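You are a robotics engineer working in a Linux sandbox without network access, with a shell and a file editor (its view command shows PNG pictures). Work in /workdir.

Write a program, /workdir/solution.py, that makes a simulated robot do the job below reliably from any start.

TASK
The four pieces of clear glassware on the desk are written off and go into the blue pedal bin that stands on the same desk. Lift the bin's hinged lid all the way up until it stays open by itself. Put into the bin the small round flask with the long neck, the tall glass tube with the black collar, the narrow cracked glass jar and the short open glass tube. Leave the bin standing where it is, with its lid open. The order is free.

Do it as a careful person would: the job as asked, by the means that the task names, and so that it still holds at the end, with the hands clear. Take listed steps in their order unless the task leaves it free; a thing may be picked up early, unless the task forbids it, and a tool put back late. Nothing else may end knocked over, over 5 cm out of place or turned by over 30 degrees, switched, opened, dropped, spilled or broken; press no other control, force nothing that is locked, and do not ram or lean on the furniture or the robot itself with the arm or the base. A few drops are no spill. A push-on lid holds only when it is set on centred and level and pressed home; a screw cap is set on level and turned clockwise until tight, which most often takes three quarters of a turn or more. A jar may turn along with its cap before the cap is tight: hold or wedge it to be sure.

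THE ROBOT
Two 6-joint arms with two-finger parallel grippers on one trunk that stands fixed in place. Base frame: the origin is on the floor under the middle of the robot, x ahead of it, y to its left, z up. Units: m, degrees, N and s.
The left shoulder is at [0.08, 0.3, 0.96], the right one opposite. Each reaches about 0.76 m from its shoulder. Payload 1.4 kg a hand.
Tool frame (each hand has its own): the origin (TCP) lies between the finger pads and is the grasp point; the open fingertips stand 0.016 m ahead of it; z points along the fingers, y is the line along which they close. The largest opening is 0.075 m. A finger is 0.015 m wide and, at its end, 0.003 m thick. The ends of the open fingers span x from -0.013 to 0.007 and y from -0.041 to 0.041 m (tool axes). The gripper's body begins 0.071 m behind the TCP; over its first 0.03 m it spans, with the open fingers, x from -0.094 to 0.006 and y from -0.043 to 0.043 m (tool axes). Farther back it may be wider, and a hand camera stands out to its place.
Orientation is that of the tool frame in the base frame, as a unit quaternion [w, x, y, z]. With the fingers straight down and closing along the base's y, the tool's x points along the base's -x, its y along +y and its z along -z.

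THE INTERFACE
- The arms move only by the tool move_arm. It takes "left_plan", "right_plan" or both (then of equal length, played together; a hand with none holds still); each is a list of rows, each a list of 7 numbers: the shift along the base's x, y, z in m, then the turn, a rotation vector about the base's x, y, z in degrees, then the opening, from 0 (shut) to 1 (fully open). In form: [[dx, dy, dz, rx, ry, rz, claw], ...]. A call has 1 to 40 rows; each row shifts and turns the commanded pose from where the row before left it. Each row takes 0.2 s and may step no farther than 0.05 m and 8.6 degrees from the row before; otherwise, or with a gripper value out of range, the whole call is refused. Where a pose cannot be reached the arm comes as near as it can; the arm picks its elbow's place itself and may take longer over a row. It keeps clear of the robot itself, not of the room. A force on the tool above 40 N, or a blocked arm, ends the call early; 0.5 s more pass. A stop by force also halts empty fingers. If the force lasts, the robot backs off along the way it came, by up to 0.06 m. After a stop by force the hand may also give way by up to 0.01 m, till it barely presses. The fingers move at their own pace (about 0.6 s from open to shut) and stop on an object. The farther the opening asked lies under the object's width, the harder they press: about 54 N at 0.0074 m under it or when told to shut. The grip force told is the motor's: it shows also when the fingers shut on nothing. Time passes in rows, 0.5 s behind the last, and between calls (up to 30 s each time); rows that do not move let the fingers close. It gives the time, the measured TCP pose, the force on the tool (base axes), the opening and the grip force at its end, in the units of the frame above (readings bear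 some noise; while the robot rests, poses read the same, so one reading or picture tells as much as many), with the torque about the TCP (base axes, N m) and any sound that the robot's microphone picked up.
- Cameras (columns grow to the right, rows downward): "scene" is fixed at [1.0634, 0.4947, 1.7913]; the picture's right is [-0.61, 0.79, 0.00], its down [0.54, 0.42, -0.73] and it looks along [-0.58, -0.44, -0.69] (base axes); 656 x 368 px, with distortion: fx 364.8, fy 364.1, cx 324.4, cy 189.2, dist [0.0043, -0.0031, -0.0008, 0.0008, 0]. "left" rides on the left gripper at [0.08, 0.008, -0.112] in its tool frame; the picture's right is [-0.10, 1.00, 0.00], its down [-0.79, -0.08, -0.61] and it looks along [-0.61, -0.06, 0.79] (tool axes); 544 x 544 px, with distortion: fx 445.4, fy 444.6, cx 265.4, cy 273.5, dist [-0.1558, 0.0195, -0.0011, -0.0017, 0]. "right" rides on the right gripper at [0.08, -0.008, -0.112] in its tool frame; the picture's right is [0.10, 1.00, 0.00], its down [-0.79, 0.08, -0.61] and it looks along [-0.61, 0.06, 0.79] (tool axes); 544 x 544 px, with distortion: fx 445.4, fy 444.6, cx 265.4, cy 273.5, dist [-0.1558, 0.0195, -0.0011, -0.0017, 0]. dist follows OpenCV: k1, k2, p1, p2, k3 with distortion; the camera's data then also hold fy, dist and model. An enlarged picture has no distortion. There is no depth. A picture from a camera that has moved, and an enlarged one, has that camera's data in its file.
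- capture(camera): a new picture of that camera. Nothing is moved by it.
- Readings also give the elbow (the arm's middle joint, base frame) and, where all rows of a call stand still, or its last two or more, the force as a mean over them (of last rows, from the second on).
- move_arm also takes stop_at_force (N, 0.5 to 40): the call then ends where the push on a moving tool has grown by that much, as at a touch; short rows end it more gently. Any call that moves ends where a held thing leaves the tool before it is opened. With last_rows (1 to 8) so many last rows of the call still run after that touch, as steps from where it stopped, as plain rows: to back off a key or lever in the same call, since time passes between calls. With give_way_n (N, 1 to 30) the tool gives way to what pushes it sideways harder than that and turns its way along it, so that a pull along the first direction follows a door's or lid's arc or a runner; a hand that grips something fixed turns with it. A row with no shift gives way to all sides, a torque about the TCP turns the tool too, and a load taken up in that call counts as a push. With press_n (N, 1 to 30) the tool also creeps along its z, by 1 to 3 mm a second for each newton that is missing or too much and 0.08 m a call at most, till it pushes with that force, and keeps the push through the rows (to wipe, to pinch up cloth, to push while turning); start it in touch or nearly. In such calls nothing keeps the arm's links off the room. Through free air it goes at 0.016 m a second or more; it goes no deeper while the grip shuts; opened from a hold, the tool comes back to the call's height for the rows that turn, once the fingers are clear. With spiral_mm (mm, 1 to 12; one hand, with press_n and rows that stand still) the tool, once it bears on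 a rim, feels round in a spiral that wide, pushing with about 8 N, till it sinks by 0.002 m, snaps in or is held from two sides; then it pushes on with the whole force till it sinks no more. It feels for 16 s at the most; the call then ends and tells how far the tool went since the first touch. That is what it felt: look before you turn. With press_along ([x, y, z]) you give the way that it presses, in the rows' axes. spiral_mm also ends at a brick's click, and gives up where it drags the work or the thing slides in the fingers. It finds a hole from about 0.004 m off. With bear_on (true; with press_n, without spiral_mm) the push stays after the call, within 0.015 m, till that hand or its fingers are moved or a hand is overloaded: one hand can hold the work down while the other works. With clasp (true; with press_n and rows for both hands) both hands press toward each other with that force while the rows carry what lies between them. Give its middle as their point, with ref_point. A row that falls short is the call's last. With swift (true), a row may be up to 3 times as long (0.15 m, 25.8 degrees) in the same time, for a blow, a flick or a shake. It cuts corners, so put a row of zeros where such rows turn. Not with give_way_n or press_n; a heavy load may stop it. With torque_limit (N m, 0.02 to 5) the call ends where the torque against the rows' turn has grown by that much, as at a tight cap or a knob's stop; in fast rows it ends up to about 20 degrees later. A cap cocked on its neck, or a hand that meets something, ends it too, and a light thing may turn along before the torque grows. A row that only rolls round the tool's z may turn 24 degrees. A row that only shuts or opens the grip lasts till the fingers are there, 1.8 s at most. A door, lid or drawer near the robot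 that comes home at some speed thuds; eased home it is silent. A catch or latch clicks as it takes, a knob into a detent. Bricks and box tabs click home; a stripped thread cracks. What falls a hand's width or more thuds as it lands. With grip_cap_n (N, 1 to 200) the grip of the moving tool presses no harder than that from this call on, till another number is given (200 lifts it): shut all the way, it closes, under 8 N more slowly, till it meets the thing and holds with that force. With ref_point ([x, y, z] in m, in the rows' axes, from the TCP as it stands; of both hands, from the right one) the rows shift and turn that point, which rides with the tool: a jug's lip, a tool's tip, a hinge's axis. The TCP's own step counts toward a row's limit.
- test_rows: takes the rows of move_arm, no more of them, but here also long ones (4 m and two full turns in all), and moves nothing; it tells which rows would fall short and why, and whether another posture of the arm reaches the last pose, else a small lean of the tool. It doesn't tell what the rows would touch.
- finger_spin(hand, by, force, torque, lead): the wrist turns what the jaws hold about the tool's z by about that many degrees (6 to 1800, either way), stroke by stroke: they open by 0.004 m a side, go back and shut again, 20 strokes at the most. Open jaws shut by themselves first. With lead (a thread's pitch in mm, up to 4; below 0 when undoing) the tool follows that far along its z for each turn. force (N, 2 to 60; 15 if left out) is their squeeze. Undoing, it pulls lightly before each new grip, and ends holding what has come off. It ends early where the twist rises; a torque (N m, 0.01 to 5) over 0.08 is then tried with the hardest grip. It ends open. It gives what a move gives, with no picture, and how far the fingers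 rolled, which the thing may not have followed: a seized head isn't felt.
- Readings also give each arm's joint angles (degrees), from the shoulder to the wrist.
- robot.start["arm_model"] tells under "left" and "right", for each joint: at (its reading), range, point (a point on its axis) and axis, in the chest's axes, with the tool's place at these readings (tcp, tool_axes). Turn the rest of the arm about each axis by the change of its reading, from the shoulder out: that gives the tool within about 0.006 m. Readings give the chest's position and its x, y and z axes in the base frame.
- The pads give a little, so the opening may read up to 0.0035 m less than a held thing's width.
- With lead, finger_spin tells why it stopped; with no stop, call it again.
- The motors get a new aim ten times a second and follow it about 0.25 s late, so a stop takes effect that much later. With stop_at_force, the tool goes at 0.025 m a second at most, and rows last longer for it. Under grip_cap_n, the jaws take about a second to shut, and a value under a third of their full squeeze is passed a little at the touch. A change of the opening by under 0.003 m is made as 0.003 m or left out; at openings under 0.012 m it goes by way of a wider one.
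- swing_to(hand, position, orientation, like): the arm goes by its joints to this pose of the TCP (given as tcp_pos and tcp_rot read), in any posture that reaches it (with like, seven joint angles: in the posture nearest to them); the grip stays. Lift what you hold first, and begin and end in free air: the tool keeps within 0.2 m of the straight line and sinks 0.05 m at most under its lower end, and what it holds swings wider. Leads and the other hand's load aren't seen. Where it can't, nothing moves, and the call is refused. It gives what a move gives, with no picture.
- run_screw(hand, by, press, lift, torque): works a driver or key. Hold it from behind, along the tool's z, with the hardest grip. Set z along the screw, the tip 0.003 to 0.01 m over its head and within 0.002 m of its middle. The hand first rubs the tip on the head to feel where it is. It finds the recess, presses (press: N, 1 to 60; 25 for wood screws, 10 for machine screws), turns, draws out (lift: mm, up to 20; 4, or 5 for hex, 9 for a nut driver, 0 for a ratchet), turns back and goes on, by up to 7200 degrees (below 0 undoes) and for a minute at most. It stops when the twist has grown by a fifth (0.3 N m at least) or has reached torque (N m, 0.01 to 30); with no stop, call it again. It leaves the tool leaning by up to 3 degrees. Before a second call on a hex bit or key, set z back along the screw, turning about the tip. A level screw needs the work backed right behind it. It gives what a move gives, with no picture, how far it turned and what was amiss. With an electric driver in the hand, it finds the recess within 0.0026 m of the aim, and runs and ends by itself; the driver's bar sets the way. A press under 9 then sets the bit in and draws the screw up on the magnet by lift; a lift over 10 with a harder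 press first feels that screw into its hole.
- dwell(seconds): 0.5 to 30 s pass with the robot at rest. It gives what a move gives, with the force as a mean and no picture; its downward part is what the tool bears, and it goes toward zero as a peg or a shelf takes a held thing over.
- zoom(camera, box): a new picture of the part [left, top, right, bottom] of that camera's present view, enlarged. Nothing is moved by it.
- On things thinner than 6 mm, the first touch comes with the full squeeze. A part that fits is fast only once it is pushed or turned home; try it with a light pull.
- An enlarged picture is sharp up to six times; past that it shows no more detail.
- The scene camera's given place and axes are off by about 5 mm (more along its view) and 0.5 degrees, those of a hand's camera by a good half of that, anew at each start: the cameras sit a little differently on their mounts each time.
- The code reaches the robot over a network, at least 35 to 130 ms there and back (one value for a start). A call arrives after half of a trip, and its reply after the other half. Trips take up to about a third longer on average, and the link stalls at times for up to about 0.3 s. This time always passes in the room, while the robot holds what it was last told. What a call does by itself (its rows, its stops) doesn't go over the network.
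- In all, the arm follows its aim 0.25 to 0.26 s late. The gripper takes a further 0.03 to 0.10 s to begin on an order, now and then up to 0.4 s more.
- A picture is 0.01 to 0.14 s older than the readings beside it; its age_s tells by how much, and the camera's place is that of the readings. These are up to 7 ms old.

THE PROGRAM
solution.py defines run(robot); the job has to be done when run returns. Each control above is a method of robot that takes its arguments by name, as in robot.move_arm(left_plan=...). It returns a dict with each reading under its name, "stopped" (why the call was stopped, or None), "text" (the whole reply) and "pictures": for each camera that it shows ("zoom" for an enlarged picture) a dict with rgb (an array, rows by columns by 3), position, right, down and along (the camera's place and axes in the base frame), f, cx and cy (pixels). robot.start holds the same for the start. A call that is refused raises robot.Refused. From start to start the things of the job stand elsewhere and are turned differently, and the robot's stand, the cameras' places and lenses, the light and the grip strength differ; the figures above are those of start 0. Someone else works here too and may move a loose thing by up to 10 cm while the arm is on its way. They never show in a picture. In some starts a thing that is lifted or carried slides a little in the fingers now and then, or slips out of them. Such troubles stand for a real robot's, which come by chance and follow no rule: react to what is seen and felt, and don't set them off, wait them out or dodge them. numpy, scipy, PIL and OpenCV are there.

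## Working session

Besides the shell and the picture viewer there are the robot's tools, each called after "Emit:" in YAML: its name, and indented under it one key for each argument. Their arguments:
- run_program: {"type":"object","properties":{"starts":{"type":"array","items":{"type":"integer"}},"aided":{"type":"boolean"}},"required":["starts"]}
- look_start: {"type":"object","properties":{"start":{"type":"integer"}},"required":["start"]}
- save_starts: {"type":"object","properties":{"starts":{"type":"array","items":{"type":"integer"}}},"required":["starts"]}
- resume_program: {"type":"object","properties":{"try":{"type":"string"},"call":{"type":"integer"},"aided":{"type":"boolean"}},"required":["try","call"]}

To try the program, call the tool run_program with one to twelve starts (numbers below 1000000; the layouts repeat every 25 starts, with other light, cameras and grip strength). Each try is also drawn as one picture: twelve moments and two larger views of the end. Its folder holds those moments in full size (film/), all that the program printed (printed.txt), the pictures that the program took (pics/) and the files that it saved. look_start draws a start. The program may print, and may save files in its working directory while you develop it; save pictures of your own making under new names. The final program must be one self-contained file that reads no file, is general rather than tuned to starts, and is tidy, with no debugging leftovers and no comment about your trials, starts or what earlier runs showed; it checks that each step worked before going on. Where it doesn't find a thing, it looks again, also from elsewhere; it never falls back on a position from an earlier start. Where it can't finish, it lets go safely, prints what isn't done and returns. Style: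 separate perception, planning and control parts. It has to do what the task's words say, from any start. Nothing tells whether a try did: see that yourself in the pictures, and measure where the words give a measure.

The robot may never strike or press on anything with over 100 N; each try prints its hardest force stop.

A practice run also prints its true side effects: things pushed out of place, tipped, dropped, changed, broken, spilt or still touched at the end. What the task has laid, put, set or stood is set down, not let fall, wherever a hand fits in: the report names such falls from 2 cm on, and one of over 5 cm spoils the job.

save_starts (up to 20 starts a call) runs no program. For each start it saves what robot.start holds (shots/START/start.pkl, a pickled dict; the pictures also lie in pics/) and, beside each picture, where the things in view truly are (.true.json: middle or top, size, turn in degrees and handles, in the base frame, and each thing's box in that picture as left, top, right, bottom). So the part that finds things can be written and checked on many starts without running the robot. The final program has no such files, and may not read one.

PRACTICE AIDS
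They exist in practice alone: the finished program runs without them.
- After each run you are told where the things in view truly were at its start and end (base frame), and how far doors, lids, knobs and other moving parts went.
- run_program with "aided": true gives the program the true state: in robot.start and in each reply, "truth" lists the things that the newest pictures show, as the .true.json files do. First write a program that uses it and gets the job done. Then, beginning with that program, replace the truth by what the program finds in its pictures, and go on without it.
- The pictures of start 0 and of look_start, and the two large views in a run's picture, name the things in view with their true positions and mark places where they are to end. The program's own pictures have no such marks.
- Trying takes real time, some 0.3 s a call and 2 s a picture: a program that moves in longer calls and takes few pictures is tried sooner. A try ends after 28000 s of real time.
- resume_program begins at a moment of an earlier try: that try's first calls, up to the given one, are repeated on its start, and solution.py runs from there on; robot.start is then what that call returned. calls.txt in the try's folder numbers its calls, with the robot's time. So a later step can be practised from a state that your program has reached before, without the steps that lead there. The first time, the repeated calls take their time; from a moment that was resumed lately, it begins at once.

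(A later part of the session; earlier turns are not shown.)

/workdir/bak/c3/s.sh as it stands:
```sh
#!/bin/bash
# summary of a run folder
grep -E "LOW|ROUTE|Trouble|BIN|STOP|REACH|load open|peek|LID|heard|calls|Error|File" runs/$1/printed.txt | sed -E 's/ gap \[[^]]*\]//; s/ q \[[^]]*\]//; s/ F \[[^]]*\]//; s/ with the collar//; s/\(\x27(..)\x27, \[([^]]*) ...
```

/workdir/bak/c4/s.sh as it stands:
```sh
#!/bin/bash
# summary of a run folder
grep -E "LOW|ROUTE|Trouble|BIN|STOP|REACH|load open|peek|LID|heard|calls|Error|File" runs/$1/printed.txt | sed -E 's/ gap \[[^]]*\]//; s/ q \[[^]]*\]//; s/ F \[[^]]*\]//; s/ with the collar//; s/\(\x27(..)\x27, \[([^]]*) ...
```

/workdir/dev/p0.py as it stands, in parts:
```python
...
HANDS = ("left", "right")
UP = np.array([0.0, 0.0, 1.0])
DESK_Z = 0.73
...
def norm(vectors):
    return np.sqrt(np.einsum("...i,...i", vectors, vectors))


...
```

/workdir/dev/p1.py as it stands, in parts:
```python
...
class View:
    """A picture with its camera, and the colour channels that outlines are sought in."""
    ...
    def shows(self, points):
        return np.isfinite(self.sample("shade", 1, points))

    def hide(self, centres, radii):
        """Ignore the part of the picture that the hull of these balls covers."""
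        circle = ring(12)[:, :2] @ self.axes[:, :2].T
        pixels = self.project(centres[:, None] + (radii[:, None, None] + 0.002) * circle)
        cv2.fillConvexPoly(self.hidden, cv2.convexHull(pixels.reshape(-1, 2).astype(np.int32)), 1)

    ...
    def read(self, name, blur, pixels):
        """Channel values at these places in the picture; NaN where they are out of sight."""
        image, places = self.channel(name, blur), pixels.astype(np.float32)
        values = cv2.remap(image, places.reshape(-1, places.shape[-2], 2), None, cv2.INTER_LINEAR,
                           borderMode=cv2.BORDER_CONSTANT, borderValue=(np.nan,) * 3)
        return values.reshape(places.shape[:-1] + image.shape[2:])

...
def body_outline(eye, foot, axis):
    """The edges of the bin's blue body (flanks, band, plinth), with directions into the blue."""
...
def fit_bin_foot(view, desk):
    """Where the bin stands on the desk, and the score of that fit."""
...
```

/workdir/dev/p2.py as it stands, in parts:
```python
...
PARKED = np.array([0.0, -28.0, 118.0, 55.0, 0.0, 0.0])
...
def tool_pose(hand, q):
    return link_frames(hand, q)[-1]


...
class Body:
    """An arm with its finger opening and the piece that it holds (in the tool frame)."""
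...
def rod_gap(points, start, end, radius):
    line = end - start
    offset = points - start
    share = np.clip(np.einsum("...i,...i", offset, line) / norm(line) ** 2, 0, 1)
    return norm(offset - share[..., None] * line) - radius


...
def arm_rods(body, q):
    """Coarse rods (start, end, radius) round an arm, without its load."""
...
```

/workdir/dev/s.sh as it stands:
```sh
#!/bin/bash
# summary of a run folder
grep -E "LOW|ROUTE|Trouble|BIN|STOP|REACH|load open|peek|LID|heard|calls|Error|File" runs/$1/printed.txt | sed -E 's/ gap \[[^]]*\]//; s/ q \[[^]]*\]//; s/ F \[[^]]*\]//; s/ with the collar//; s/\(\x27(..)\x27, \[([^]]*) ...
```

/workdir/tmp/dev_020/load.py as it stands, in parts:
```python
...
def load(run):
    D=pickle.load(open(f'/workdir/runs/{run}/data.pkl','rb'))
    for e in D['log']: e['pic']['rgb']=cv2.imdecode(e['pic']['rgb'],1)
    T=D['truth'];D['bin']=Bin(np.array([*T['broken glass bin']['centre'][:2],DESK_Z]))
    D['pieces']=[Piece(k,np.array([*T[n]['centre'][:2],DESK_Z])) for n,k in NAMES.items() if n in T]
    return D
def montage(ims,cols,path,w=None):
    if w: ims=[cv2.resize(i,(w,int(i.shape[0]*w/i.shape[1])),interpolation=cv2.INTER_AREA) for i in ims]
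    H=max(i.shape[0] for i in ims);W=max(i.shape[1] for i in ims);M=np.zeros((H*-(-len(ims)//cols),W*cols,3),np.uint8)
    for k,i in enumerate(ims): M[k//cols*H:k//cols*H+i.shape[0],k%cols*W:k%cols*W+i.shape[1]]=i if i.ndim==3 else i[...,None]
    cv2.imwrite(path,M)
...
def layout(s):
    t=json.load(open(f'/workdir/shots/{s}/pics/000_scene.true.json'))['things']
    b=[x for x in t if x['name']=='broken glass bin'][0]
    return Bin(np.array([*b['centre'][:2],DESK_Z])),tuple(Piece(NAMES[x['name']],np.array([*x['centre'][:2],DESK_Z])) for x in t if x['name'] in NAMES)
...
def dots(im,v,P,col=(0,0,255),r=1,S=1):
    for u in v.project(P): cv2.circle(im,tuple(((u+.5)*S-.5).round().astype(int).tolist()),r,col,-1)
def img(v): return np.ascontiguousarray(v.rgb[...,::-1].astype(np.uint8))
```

View /tmp/m.png

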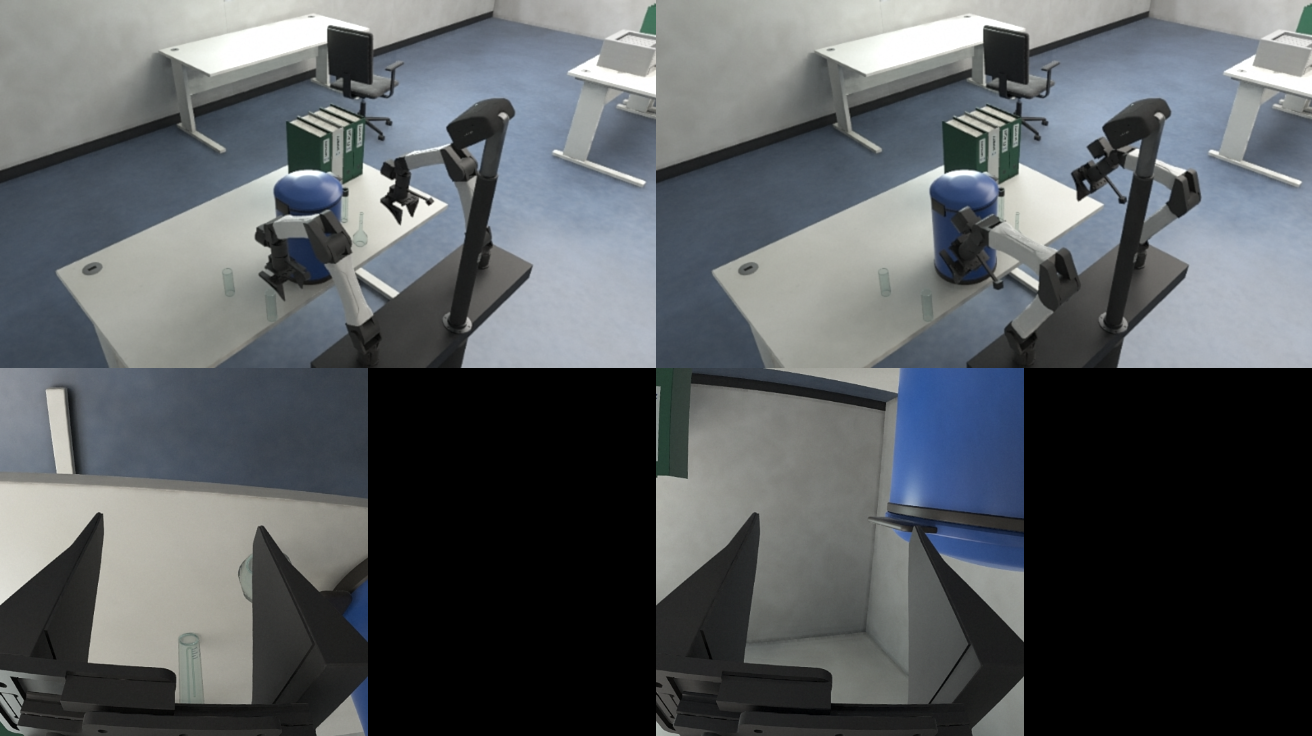

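```bash
cd /workdir; cat > dev/t.py <<'E'
exec(open('dev/load.py').read())
def cover(view,b,h,q):
    pts=np.vstack([body_outline(view.place,b.foot,UP)[0]])
    line=np.linspace(pts,view.place,60)[2:40]
    g=np.minimum.reduce([rod_gap(line,*r) for r in arm_rods(Body(h),q)]).min(0)
    return (g<0).mean()
print(tool_pose('left',PARKED)[0])
ims=[]
for s in range(25):
    S=pickle.load(open(f'shots/{s}/start.pkl','rb'));v=View(S['pictures']['scene']);b,ps=layout(s)
    f,sc=fit_bin_foot(v,DESK_Z)
    print(s,v.place.round(2),'start err',((f-b.foot)[:2]*1e3).round(),'%.2f'%sc,[[round(cover(v,b,h,PARKED+[sw*sg,0,0,0,0,0]),2) for sw in (0,20,40,-20)] for h,sg in (('left',1),('right',-1))])
    ims.append(img(v))
montage(ims,5,'/tmp/m.png',400)
E
OPENBLAS_NUM_THREADS=1 python3 dev/t.py | sed 's/np.float64//g'
```

```text
[0.303 0.3   1.031]
0 [1.06 0.49 1.79] start err [2. 1.] 0.40 [[(0.0), (0.0), (0.0), (0.0)], [(0.0), (0.0), (0.0), (0.0)]]
1 [ 1.36 -0.42  2.  ] start err [-2.  2.] 0.49 [[(0.0), (0.0), (0.0), (0.0)], [(0.0), (0.0), (0.0), (0.0)]]
2 [ 1.25 -0.26  1.78] start err [-9.  3.] 0.46 [[(0.0), (0.0), (0.0), (0.0)], [(0.0), (0.0), (0.0), (0.0)]]
3 [ 1.24 -0.09  1.79] start err [-17.  11.] 0.46 [[(0.0), (0.0), (0.0), (0.0)], [(0.0), (0.0), (0.0), (0.0)]]
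4 [-0.07  0.72  2.05] start err [-8.  9.] 0.21 [[(0.16), (0.09), (0.0), (0.15)], [(0.0), (0.0), (0.0), (0.0)]]
5 [0.94 0.41 1.9 ] start err [2. 1.] 0.28 [[(0.0), (0.0), (0.0), (0.0)], [(0.0), (0.0), (0.0), (0.0)]]
6 [1.23 0.33 2.15] start err [3. 8.] 0.31 [[(0.0), (0.0), (0.0), (0.0)], [(0.0), (0.0), (0.0), (0.0)]]
7 [1.23 0.21 1.73] start err [6. 1.] 0.31 [[(0.0), (0.0), (0.0), (0.0)], [(0.0), (0.0), (0.0), (0.0)]]
8 [ 1.22 -0.77  2.04] start err [ 6. -1.] 0.50 [[(0.0), (0.0), (0.0), (0.0)], [(0.0), (0.0), (0.0), (0.0)]]
9 [ 1.01 -0.21  1.9 ] start err [6. 6.] 0.42 [[(0.0), (0.0), (0.0), (0.0)], [(0.0), (0.0), (0.0), (0.0)]]
10 [1.42 0.34 1.99] start err [ -1. -19.] 0.39 [[(0.0), (0.0), (0.0), (0.0)], [(0.0), (0.0), (0.0), (0.0)]]
11 [1.15 0.4  1.64] start err [-1. -7.] 0.31 [[(0.0), (0.0), (0.0), (0.0)], [(0.0), (0.0), (0.0), (0.0)]]
12 [0.68 0.63 1.89] start err [-2. -0.] 0.23 [[(0.0), (0.0), (0.0), (0.0)], [(0.0), (0.0), (0.0), (0.0)]]
13 [1.4  0.45 2.03] start err [ 8. -6.] 0.39 [[(0.0), (0.0), (0.0), (0.0)], [(0.0), (0.0), (0.0), (0.0)]]
14 [1.15 0.   1.78] start err [10. 10.] 0.47 [[(0.0), (0.0), (0.0), (0.0)], [(0.0), (0.0), (0.0), (0.0)]]
15 [1.12 0.22 1.85] start err [2. 9.] 0.34 [[(0.0), (0.0), (0.0), (0.0)], [(0.0), (0.0), (0.0), (0.0)]]
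16 [0.18 0.39 1.92] start err [-1. -1.] 0.26 [[(0.0), (0.0), (0.0), (0.0)], [(0.0), (0.0), (0.0), (0.0)]]
17 [1.62 0.53 2.31] start err [-7.  5.] 0.29 [[(0.0), (0.0), (0.0), (0.0)], [(0.0), (0.0), (0.0), (0.0)]]
18 [0.15 0.92 2.03] start err [-3.  4.] 0.21 [[(0.0), (0.0), (0.0), (0.0)], [(0.0), (0.0), (0.0), (0.0)]]
19 [ 1.49 -0.28  2.  ] start err [-7. -7.] 0.47 [[(0.0), (0.0), (0.0), (0.0)], [(0.0), (0.0), (0.0), (0.0)]]
20 [1.03 0.1  1.93] start err [-4.  1.] 0.26 [[(0.0), (0.0), (0.0), (0.0)], [(0.0), (0.0), (0.0), (0.0)]]
21 [0.26 0.52 1.89] start err [ 8. -3.] 0.26 [[(0.0), (0.0), (0.0), (0.0)], [(0.0), (0.0), (0.0), (0.0)]]
22 [1.29 0.26 2.07] start err [12.  1.] 0.37 [[(0.0), (0.0), (0.0), (0.0)], [(0.0), (0.0), (0.0), (0.0)]]
23 [0.25 0.86 2.16] start err [-0. -4.] 0.23 [[(0.0), (0.0), (0.0), (0.0)], [(0.0), (0.0), (0.0), (0.0)]]
24 [1.03 0.54 2.17] start err [7. 2.] 0.23 [[(0.0), (0.0), (0.0), (0.0)], [(0.0), (0.0), (0.0), (0.0)]]
```

View /tmp/m.png

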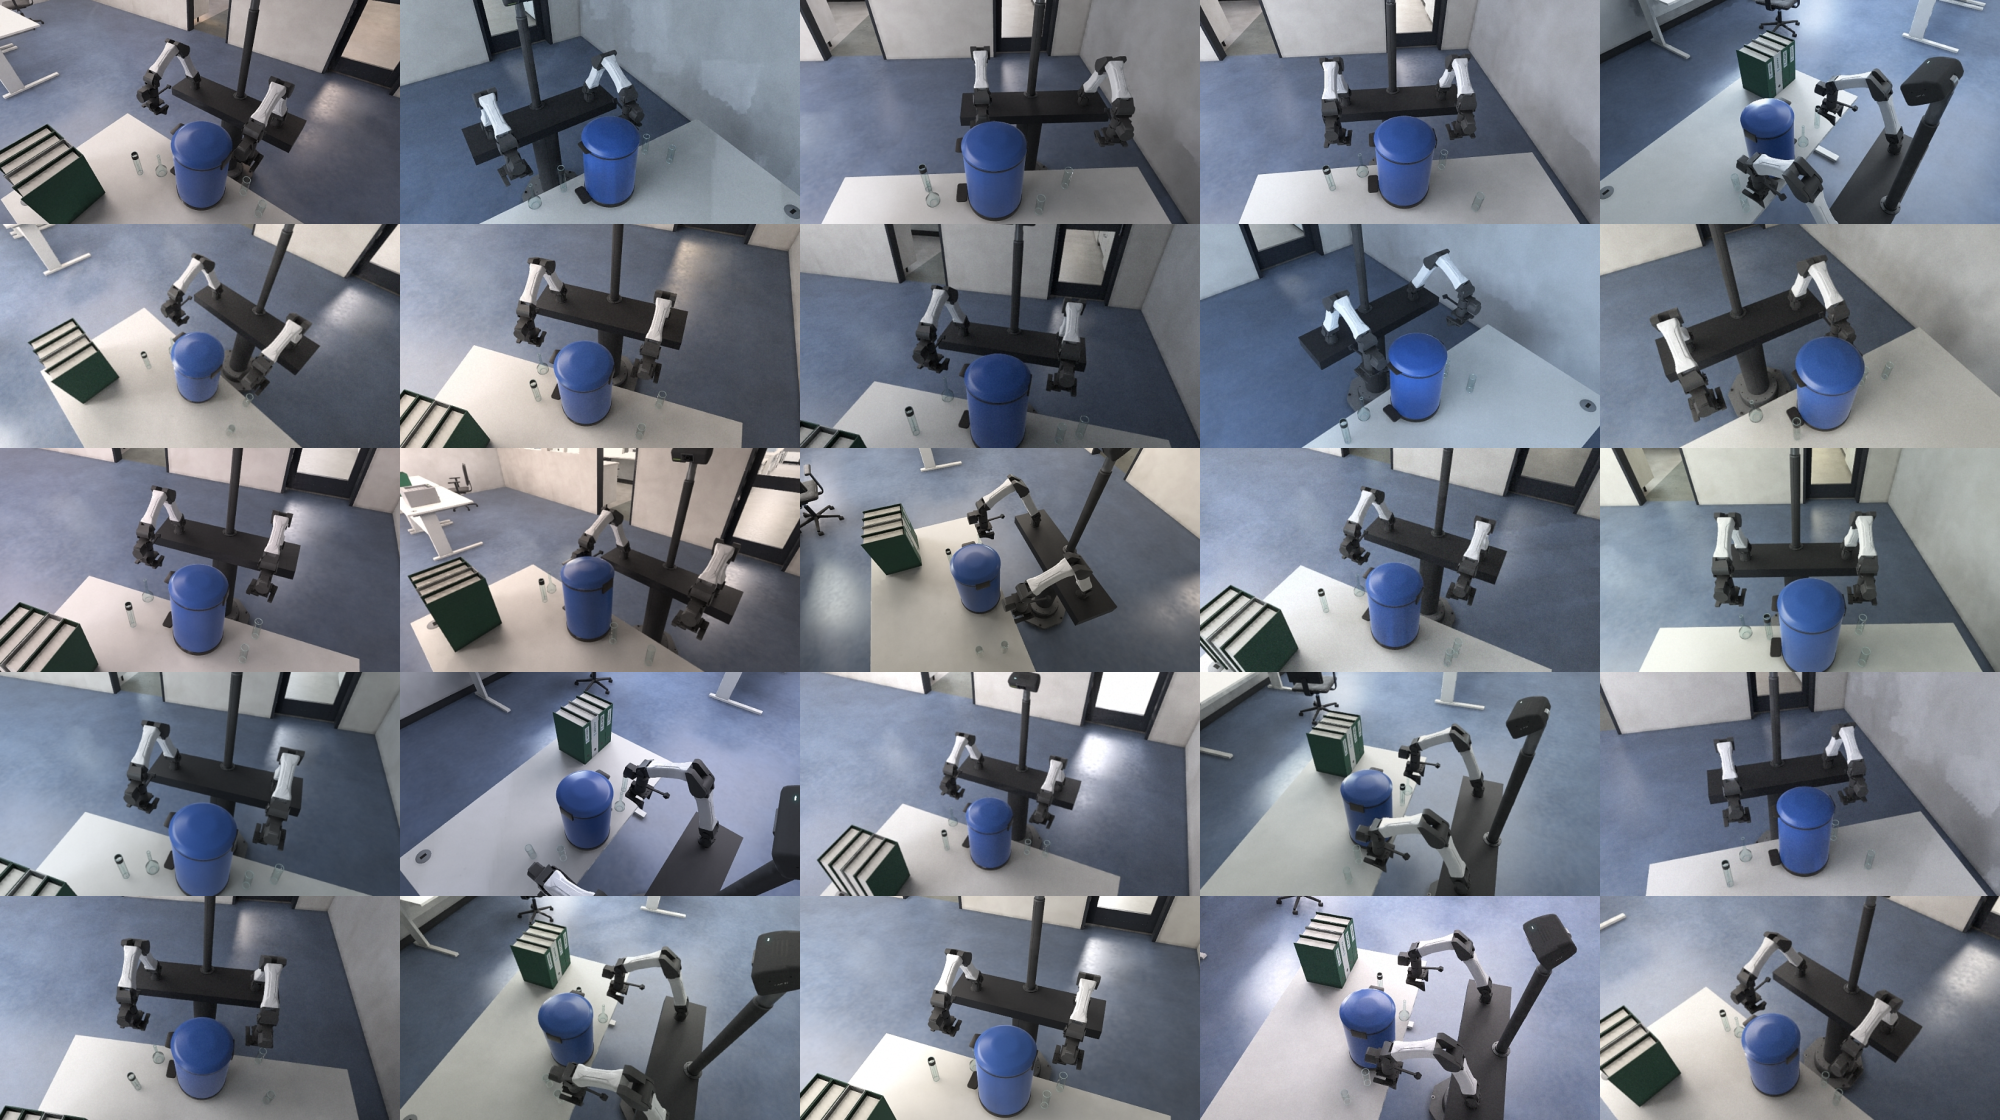

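Emit:
save_starts:
  starts: [500,501,502,503,504,505,506,507,508,509,510,511,512,513,514,515,516,517,518,220]

```text
shots/500: start.pkl, pics/000_scene.true.json, pics/000_right.true.json, pics/000_left.true.json
shots/501: start.pkl, pics/000_scene.true.json, pics/000_right.true.json, pics/000_left.true.json
shots/502: start.pkl, pics/000_scene.true.json, pics/000_right.true.json, pics/000_left.true.json
shots/503: start.pkl, pics/000_scene.true.json, pics/000_right.true.json, pics/000_left.true.json
shots/504: start.pkl, pics/000_scene.true.json, pics/000_right.true.json, pics/000_left.true.json
shots/505: start.pkl, pics/000_scene.true.json, pics/000_right.true.json, pics/000_left.true.json
shots/506: start.pkl, pics/000_scene.true.json, pics/000_right.true.json, pics/000_left.true.json
shots/507: start.pkl, pics/000_scene.true.json, pics/000_right.true.json, pics/000_left.true.json
shots/508: start.pkl, pics/000_scene.true.json, pics/000_right.true.json, pics/000_left.true.json
shots/509: start.pkl, pics/000_scene.true.json, pics/000_right.true.json, pics/000_left.true.json
shots/510: start.pkl, pics/000_scene.true.json, pics/000_right.true.json, pics/000_left.true.json
shots/511: start.pkl, pics/000_scene.true.json, pics/000_right.true.json, pics/000_left.true.json
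shots/512: start.pkl, pics/000_scene.true.json, pics/000_right.true.json, pics/000_left.true.json
shots/513: start.pkl, pics/000_scene.true.json, pics/000_right.true.json, pics/000_left.true.json
shots/514: start.pkl, pics/000_scene.true.json, pics/000_right.true.json, pics/000_left.true.json
shots/515: start.pkl, pics/000_scene.true.json, pics/000_right.true.json, pics/000_left.true.json
shots/516: start.pkl, pics/000_scene.true.json, pics/000_right.true.json, pics/000_left.true.json
shots/517: start.pkl, pics/000_scene.true.json, pics/000_right.true.json, pics/000_left.true.json
shots/518: start.pkl, pics/000_scene.true.json, pics/000_right.true.json, pics/000_left.true.json
shots/220: start.pkl, pics/000_scene.true.json, pics/000_right.true.json, pics/000_left.true.json
```

```bash
cd /workdir; ls dev; for r in 044_start210 044_start242 043_start213 043_start217; do echo == $r; dev/s.sh $r | tail -14; done
```

```text
base.py
bundle.py
cal.py
cal2.py
cal3.py
cal4.py
cal5.py
collect.py
deep.py
deep2.py
ds.py
e.py
e1.py
e2.py
e3.py
ed.py
evalcal.py
fing.py
fits.py
lay.py
load.py
mv.py
net.py
ov.py
p0.py
p1.py
p1b.py
p2.py
p3.py
p4.py
s.sh
search.py
seq.py
show.py
strips.py
t.py
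t2.py
tg.py
tp.py
truth_eyes.py
x.py
x2.py
y.py
z.py
zoomset.py
== 044_start210
   STOP stopped in row 3 (left hand): the arm was blocked; the commanded pose is now the measured  call 168
   peek#49 [fl(26, -55, 1;0), ta(53, 42, 1;0)]
ROUTE cracked jar left 74.0 0.032 None call 179 T 412
     over 31/73 31/74
   LOW crack h 172 plan 171 miss [0, -1, 6] [-17, -4, 10] site [55, 40] err  tilt 0 call 210
   LOW centred [-0.8  1.3  6.4] call 214
   peek#59 [fl(25, -54, 1;0), ta(52, 42, 4;0), cr(53, 44, 171;0)]
ROUTE short tube left 61.0 0.032 None call 223 T 507
     over 31/60 31/60
   LOW short h 161 plan 160 miss [6, -3, 6] [-16, -5, 6] site [37, -62] err  tilt 2 call 252
   LOW centred [-1.5  1.1  6.3] call 258
   heard thud call 259
   peek#68 [fl(26, -55, 2;0), ta(52, 42, 5;0), cr(53, 44, 171;0), sh(-31, -41, 19;89)]
calls 268 {'move_arm': 960, 'capture': 68, 'zoom': 6, 'swing_to': 2} T 607 cpu 185 t 1278
== 044_start242
   LOW tall  h 29 plan 27 miss [-1, 1, 5] [2, 4, 5] site [57, 46] err  tilt 3 call 165
   peek#43 [fl(23, -59, 2;0), ta(56, 45, 2;0)]
ROUTE cracked jar left 74.0 0.032 None call 175 T 412
     over 31/74 33/76
   LOW crack h 171 plan 172 miss [3, -2, 7] [-18, -5, 3] site [64, 43] err  tilt 2 call 207
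   LOW centred [-0.1  0.7  6.4] call 211
   peek#53 [fl(24, -59, 3;0), ta(55, 44, 4;0), cr(55, 47, 172;0)]
ROUTE short tube left 61.0 0.032 None call 222 T 516
     over 33/59 33/59
   LOW short h 159 plan 162 miss [4, -2, 6] [-20, -8, 3] site [31, -63] err  tilt 2 call 252
   LOW centred [-0.8  0.8  5.6] call 256
   heard thud call 258
   peek#62 [fl(24, -58, 4;0), ta(55, 45, 6;0), cr(55, 47, 172;0), sh(-20, -44, 22;90)]
calls 267 {'move_arm': 990, 'capture': 67, 'zoom': 6} T 613 cpu 176 t 1291
== 043_start213
   LOW tall  h 0 plan 4 miss [-1, 0, 2] err  tilt 0 call 132
ROUTE tall tube left 61.0 0.007 None call 137 T 333
     over 6/61 5/62
   LOW tall  h 37 plan 27 miss [-1, 0, 10] [7, 8, 9] site [56, 46] err  tilt 3 call 165
   peek#43 [fl(20, -61, 3;0), ta(49, 48, 2;0)]
ROUTE cracked jar left 74.0 0.032 None call 176 T 434
     over 33/75 32/75
   LOW crack h 169 plan 172 miss [2, -1, 6] [-19, -6, 3] site [57, 45] err  tilt 1 call 207
   peek#53 [fl(20, -61, 4;0), ta(49, 48, 3;0), cr(57, 45, 172;0)]
ROUTE short tube left 61.0 0.032 None call 217 T 534
     over 33/62 33/60
   LOW short h 170 plan 163 miss [-1, 0, 12] [-11, 1, 5] site [22, -63] err  tilt 1 call 247
   peek#62 [fl(20, -61, 4;0), ta(49, 47, 6;0), cr(57, 45, 172;0), sh(16, -58, 164;0)]
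calls 257 {'move_arm': 878, 'capture': 70, 'zoom': 5} T 626 cpu 187 t 1201
== 043_start217
ROUTE tall tube left 61.0 0.007 None call 137 T 307
     over 7/61 6/62
   LOW tall  h 36 plan 26 miss [1, -1, 10] [6, 9, 10] site [54, 50] err  tilt 2 call 166
   peek#44 [fl(30, -56, 1;1), ta(46, 44, 2;0)]
ROUTE cracked jar left 74.0 0.032 None call 177 T 400
     over 33/73 32/73
   LOW crack h 173 plan 172 miss [0, -1, 7] [-16, -3, 9] site [49, 42] err  tilt 1 call 208
   peek#54 [fl(29, -54, 1;1), ta(45, 44, 4;0), cr(49, 42, 172;0)]
ROUTE short tube left 61.0 0.022 None call 218 T 497
     over 21/62 21/62
   LOW short h 159 plan 160 miss [3, -1, 7] [-18, -7, 5] site [35, -59] err  tilt 1 call 248
   heard thud call 252
   peek#63 [fl(28, -55, 1;1), ta(42, 45, 5;0), cr(49, 42, 172;0), sh(92, -36, 20;90)]
calls 259 {'move_arm': 829, 'capture': 59, 'zoom': 7} T 589 cpu 183 t 1139
```

```bash
cd /workdir; grep -H "BIN" runs/0[34]*/printed.txt | cut -c1-80 | head -30; cat > dev/t.py <<'E'
exec(open('dev/load.py').read())
def jq(S,h):
    swing, shoulder, _, elbow, bend, side, roll = S[h+'_joint angles'];m=-1 if h=='left' else 1
    return np.array([m*swing,shoulder,elbow,bend,m*(side-90),m*roll])
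def masked(pic,rods,foot):
    v=View(pic)
    for a,b,r in rods:
        if min(norm((a-v.place)[:2]),norm((b-v.place)[:2]))<norm((foot-v.place)[:2]): v.hide(np.array([a,b]),np.array([r,r]))
    return v
cases=[]
for s in list(range(40))+list(range(500,519))+[220]:
    S=pickle.load(open(f'shots/{s}/start.pkl','rb'))
    cases.append((s,S['pictures']['scene'],sum((arm_rods(Body(h),jq(S,h)) for h in HANDS),())))
j=json.load(open('runs/044_start220/pics/003_scene.json'));j['rgb']=cv2.imread('runs/044_start220/pics/003_scene.png')[...,::-1]
cases.append((220,j,sum((arm_rods(Body(h),PARKED) for h in HANDS),())))
ims=[]
for s,pic,rods in cases:
    b,_=layout(s);v=masked(pic,rods,np.array([.6,0,0]))
    vis=v.shows(body_outline(v.place,b.foot,UP)[0]).reshape(4,-1).sum(1)
    if v.place[0]<.6 or vis.sum()<60:
        t=time.time();f0,s0=fit_bin_foot(View(pic),DESK_Z);f,sc=fit_bin_foot(v,DESK_Z)
        print(s,v.place.round(2),vis,'plain',((f0-b.foot)[:2]*1e3).round(),'%.2f'%s0,'masked',((f-b.foot)[:2]*1e3).round(),'%.2f'%sc,'%.2f'%(time.time()-t))
        im=img(v);im[v.hidden>0,2]=200;dots(im,v,body_outline(v.place,f,UP)[0],(0,255,0));ims.append(im)
montage(ims,5,'/tmp/m.png',400)
E
OPENBLAS_NUM_THREADS=1 python3 dev/t.py
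```

```text
runs/033_start10/printed.txt:   BIN moved 12.4 [651, 44]
runs/039_start102/printed.txt:   BIN moved 2.8 [590, -250]
runs/040_start26/printed.txt:   BIN moved 3.6 [592, 101]
runs/041_start32/printed.txt:   BIN moved 2.9 [591, 50]
runs/043_start212/printed.txt:   BIN moved 3.1 
runs/043_start214/printed.txt:   BIN moved 3.7 
runs/044_start220/printed.txt:   BIN moved 182.7 
runs/044_start220/printed.txt:   BIN moved 54.0 
runs/044_start220/printed.txt:   BIN moved 4.8 
runs/044_start220/printed.txt:   BIN moved 71.9 
runs/044_start220/printed.txt:   BIN moved 3.3 
runs/044_start220/printed.txt:   BIN moved 2.9 
runs/044_start220/printed.txt:   BIN moved 3.2 
4 [-0.07  0.72  2.05] [14 24 24  0] plain [-8.  9.] 0.21 masked [-8.  9.] 0.21 0.52
16 [0.18 0.39 1.92] [24 24 24 24] plain [-1. -1.] 0.26 masked [-1. -1.] 0.26 0.48
18 [0.15 0.92 2.03] [24 13 24  4] plain [-3.  4.] 0.21 masked [-2.  4.] 0.25 0.40
21 [0.26 0.52 1.89] [24 24 24  7] plain [ 8. -3.] 0.26 masked [ 8. -1.] 0.30 0.44
23 [0.25 0.86 2.16] [24 15 24  9] plain [-0. -3.] 0.23 masked [-0. -4.] 0.29 0.39
26 [0.03 0.48 1.92] [12 24 24  5] plain [8. 4.] 0.19 masked [8. 4.] 0.25 0.38
32 [0.02 0.5  1.88] [16 24 24  6] plain [-14.  -6.] 0.22 masked [-13.  -6.] 0.28 0.36
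38 [0.55 0.6  1.92] [24 24 24 24] plain [1. 7.] 0.26 masked [1. 8.] 0.26 0.34
504 [0.11 0.55 1.8 ] [15 24 24  0] plain [13. -3.] 0.19 masked [11. -2.] 0.20 0.36
507 [0.51 0.69 1.88] [24 20 24 15] plain [ 9. 13.] 0.24 masked [ 9. 13.] 0.26 0.35
513 [0.1  0.8  2.12] [24 24 24  3] plain [-7.  7.] 0.21 masked [-7.  6.] 0.22 0.36
516 [0.2  0.48 1.87] [24 24 24 24] plain [-3. 10.] 0.27 masked [-3. 10.] 0.27 0.36
518 [0.4  0.71 1.8 ] [24 16 24  9] plain [-5.  5.] 0.18 masked [-5.  5.] 0.24 0.36
220 [-0.55  1.06  2.08] [ 3  5 11  2] plain [ 161. -148.] 0.10 masked [ 158. -144.] 0.12 0.36
220 [-0.55  1.06  2.08] [24  3 14  6] plain [ 162. -149.] 0.10 masked [ 90. -77.] 0.15 0.37
```

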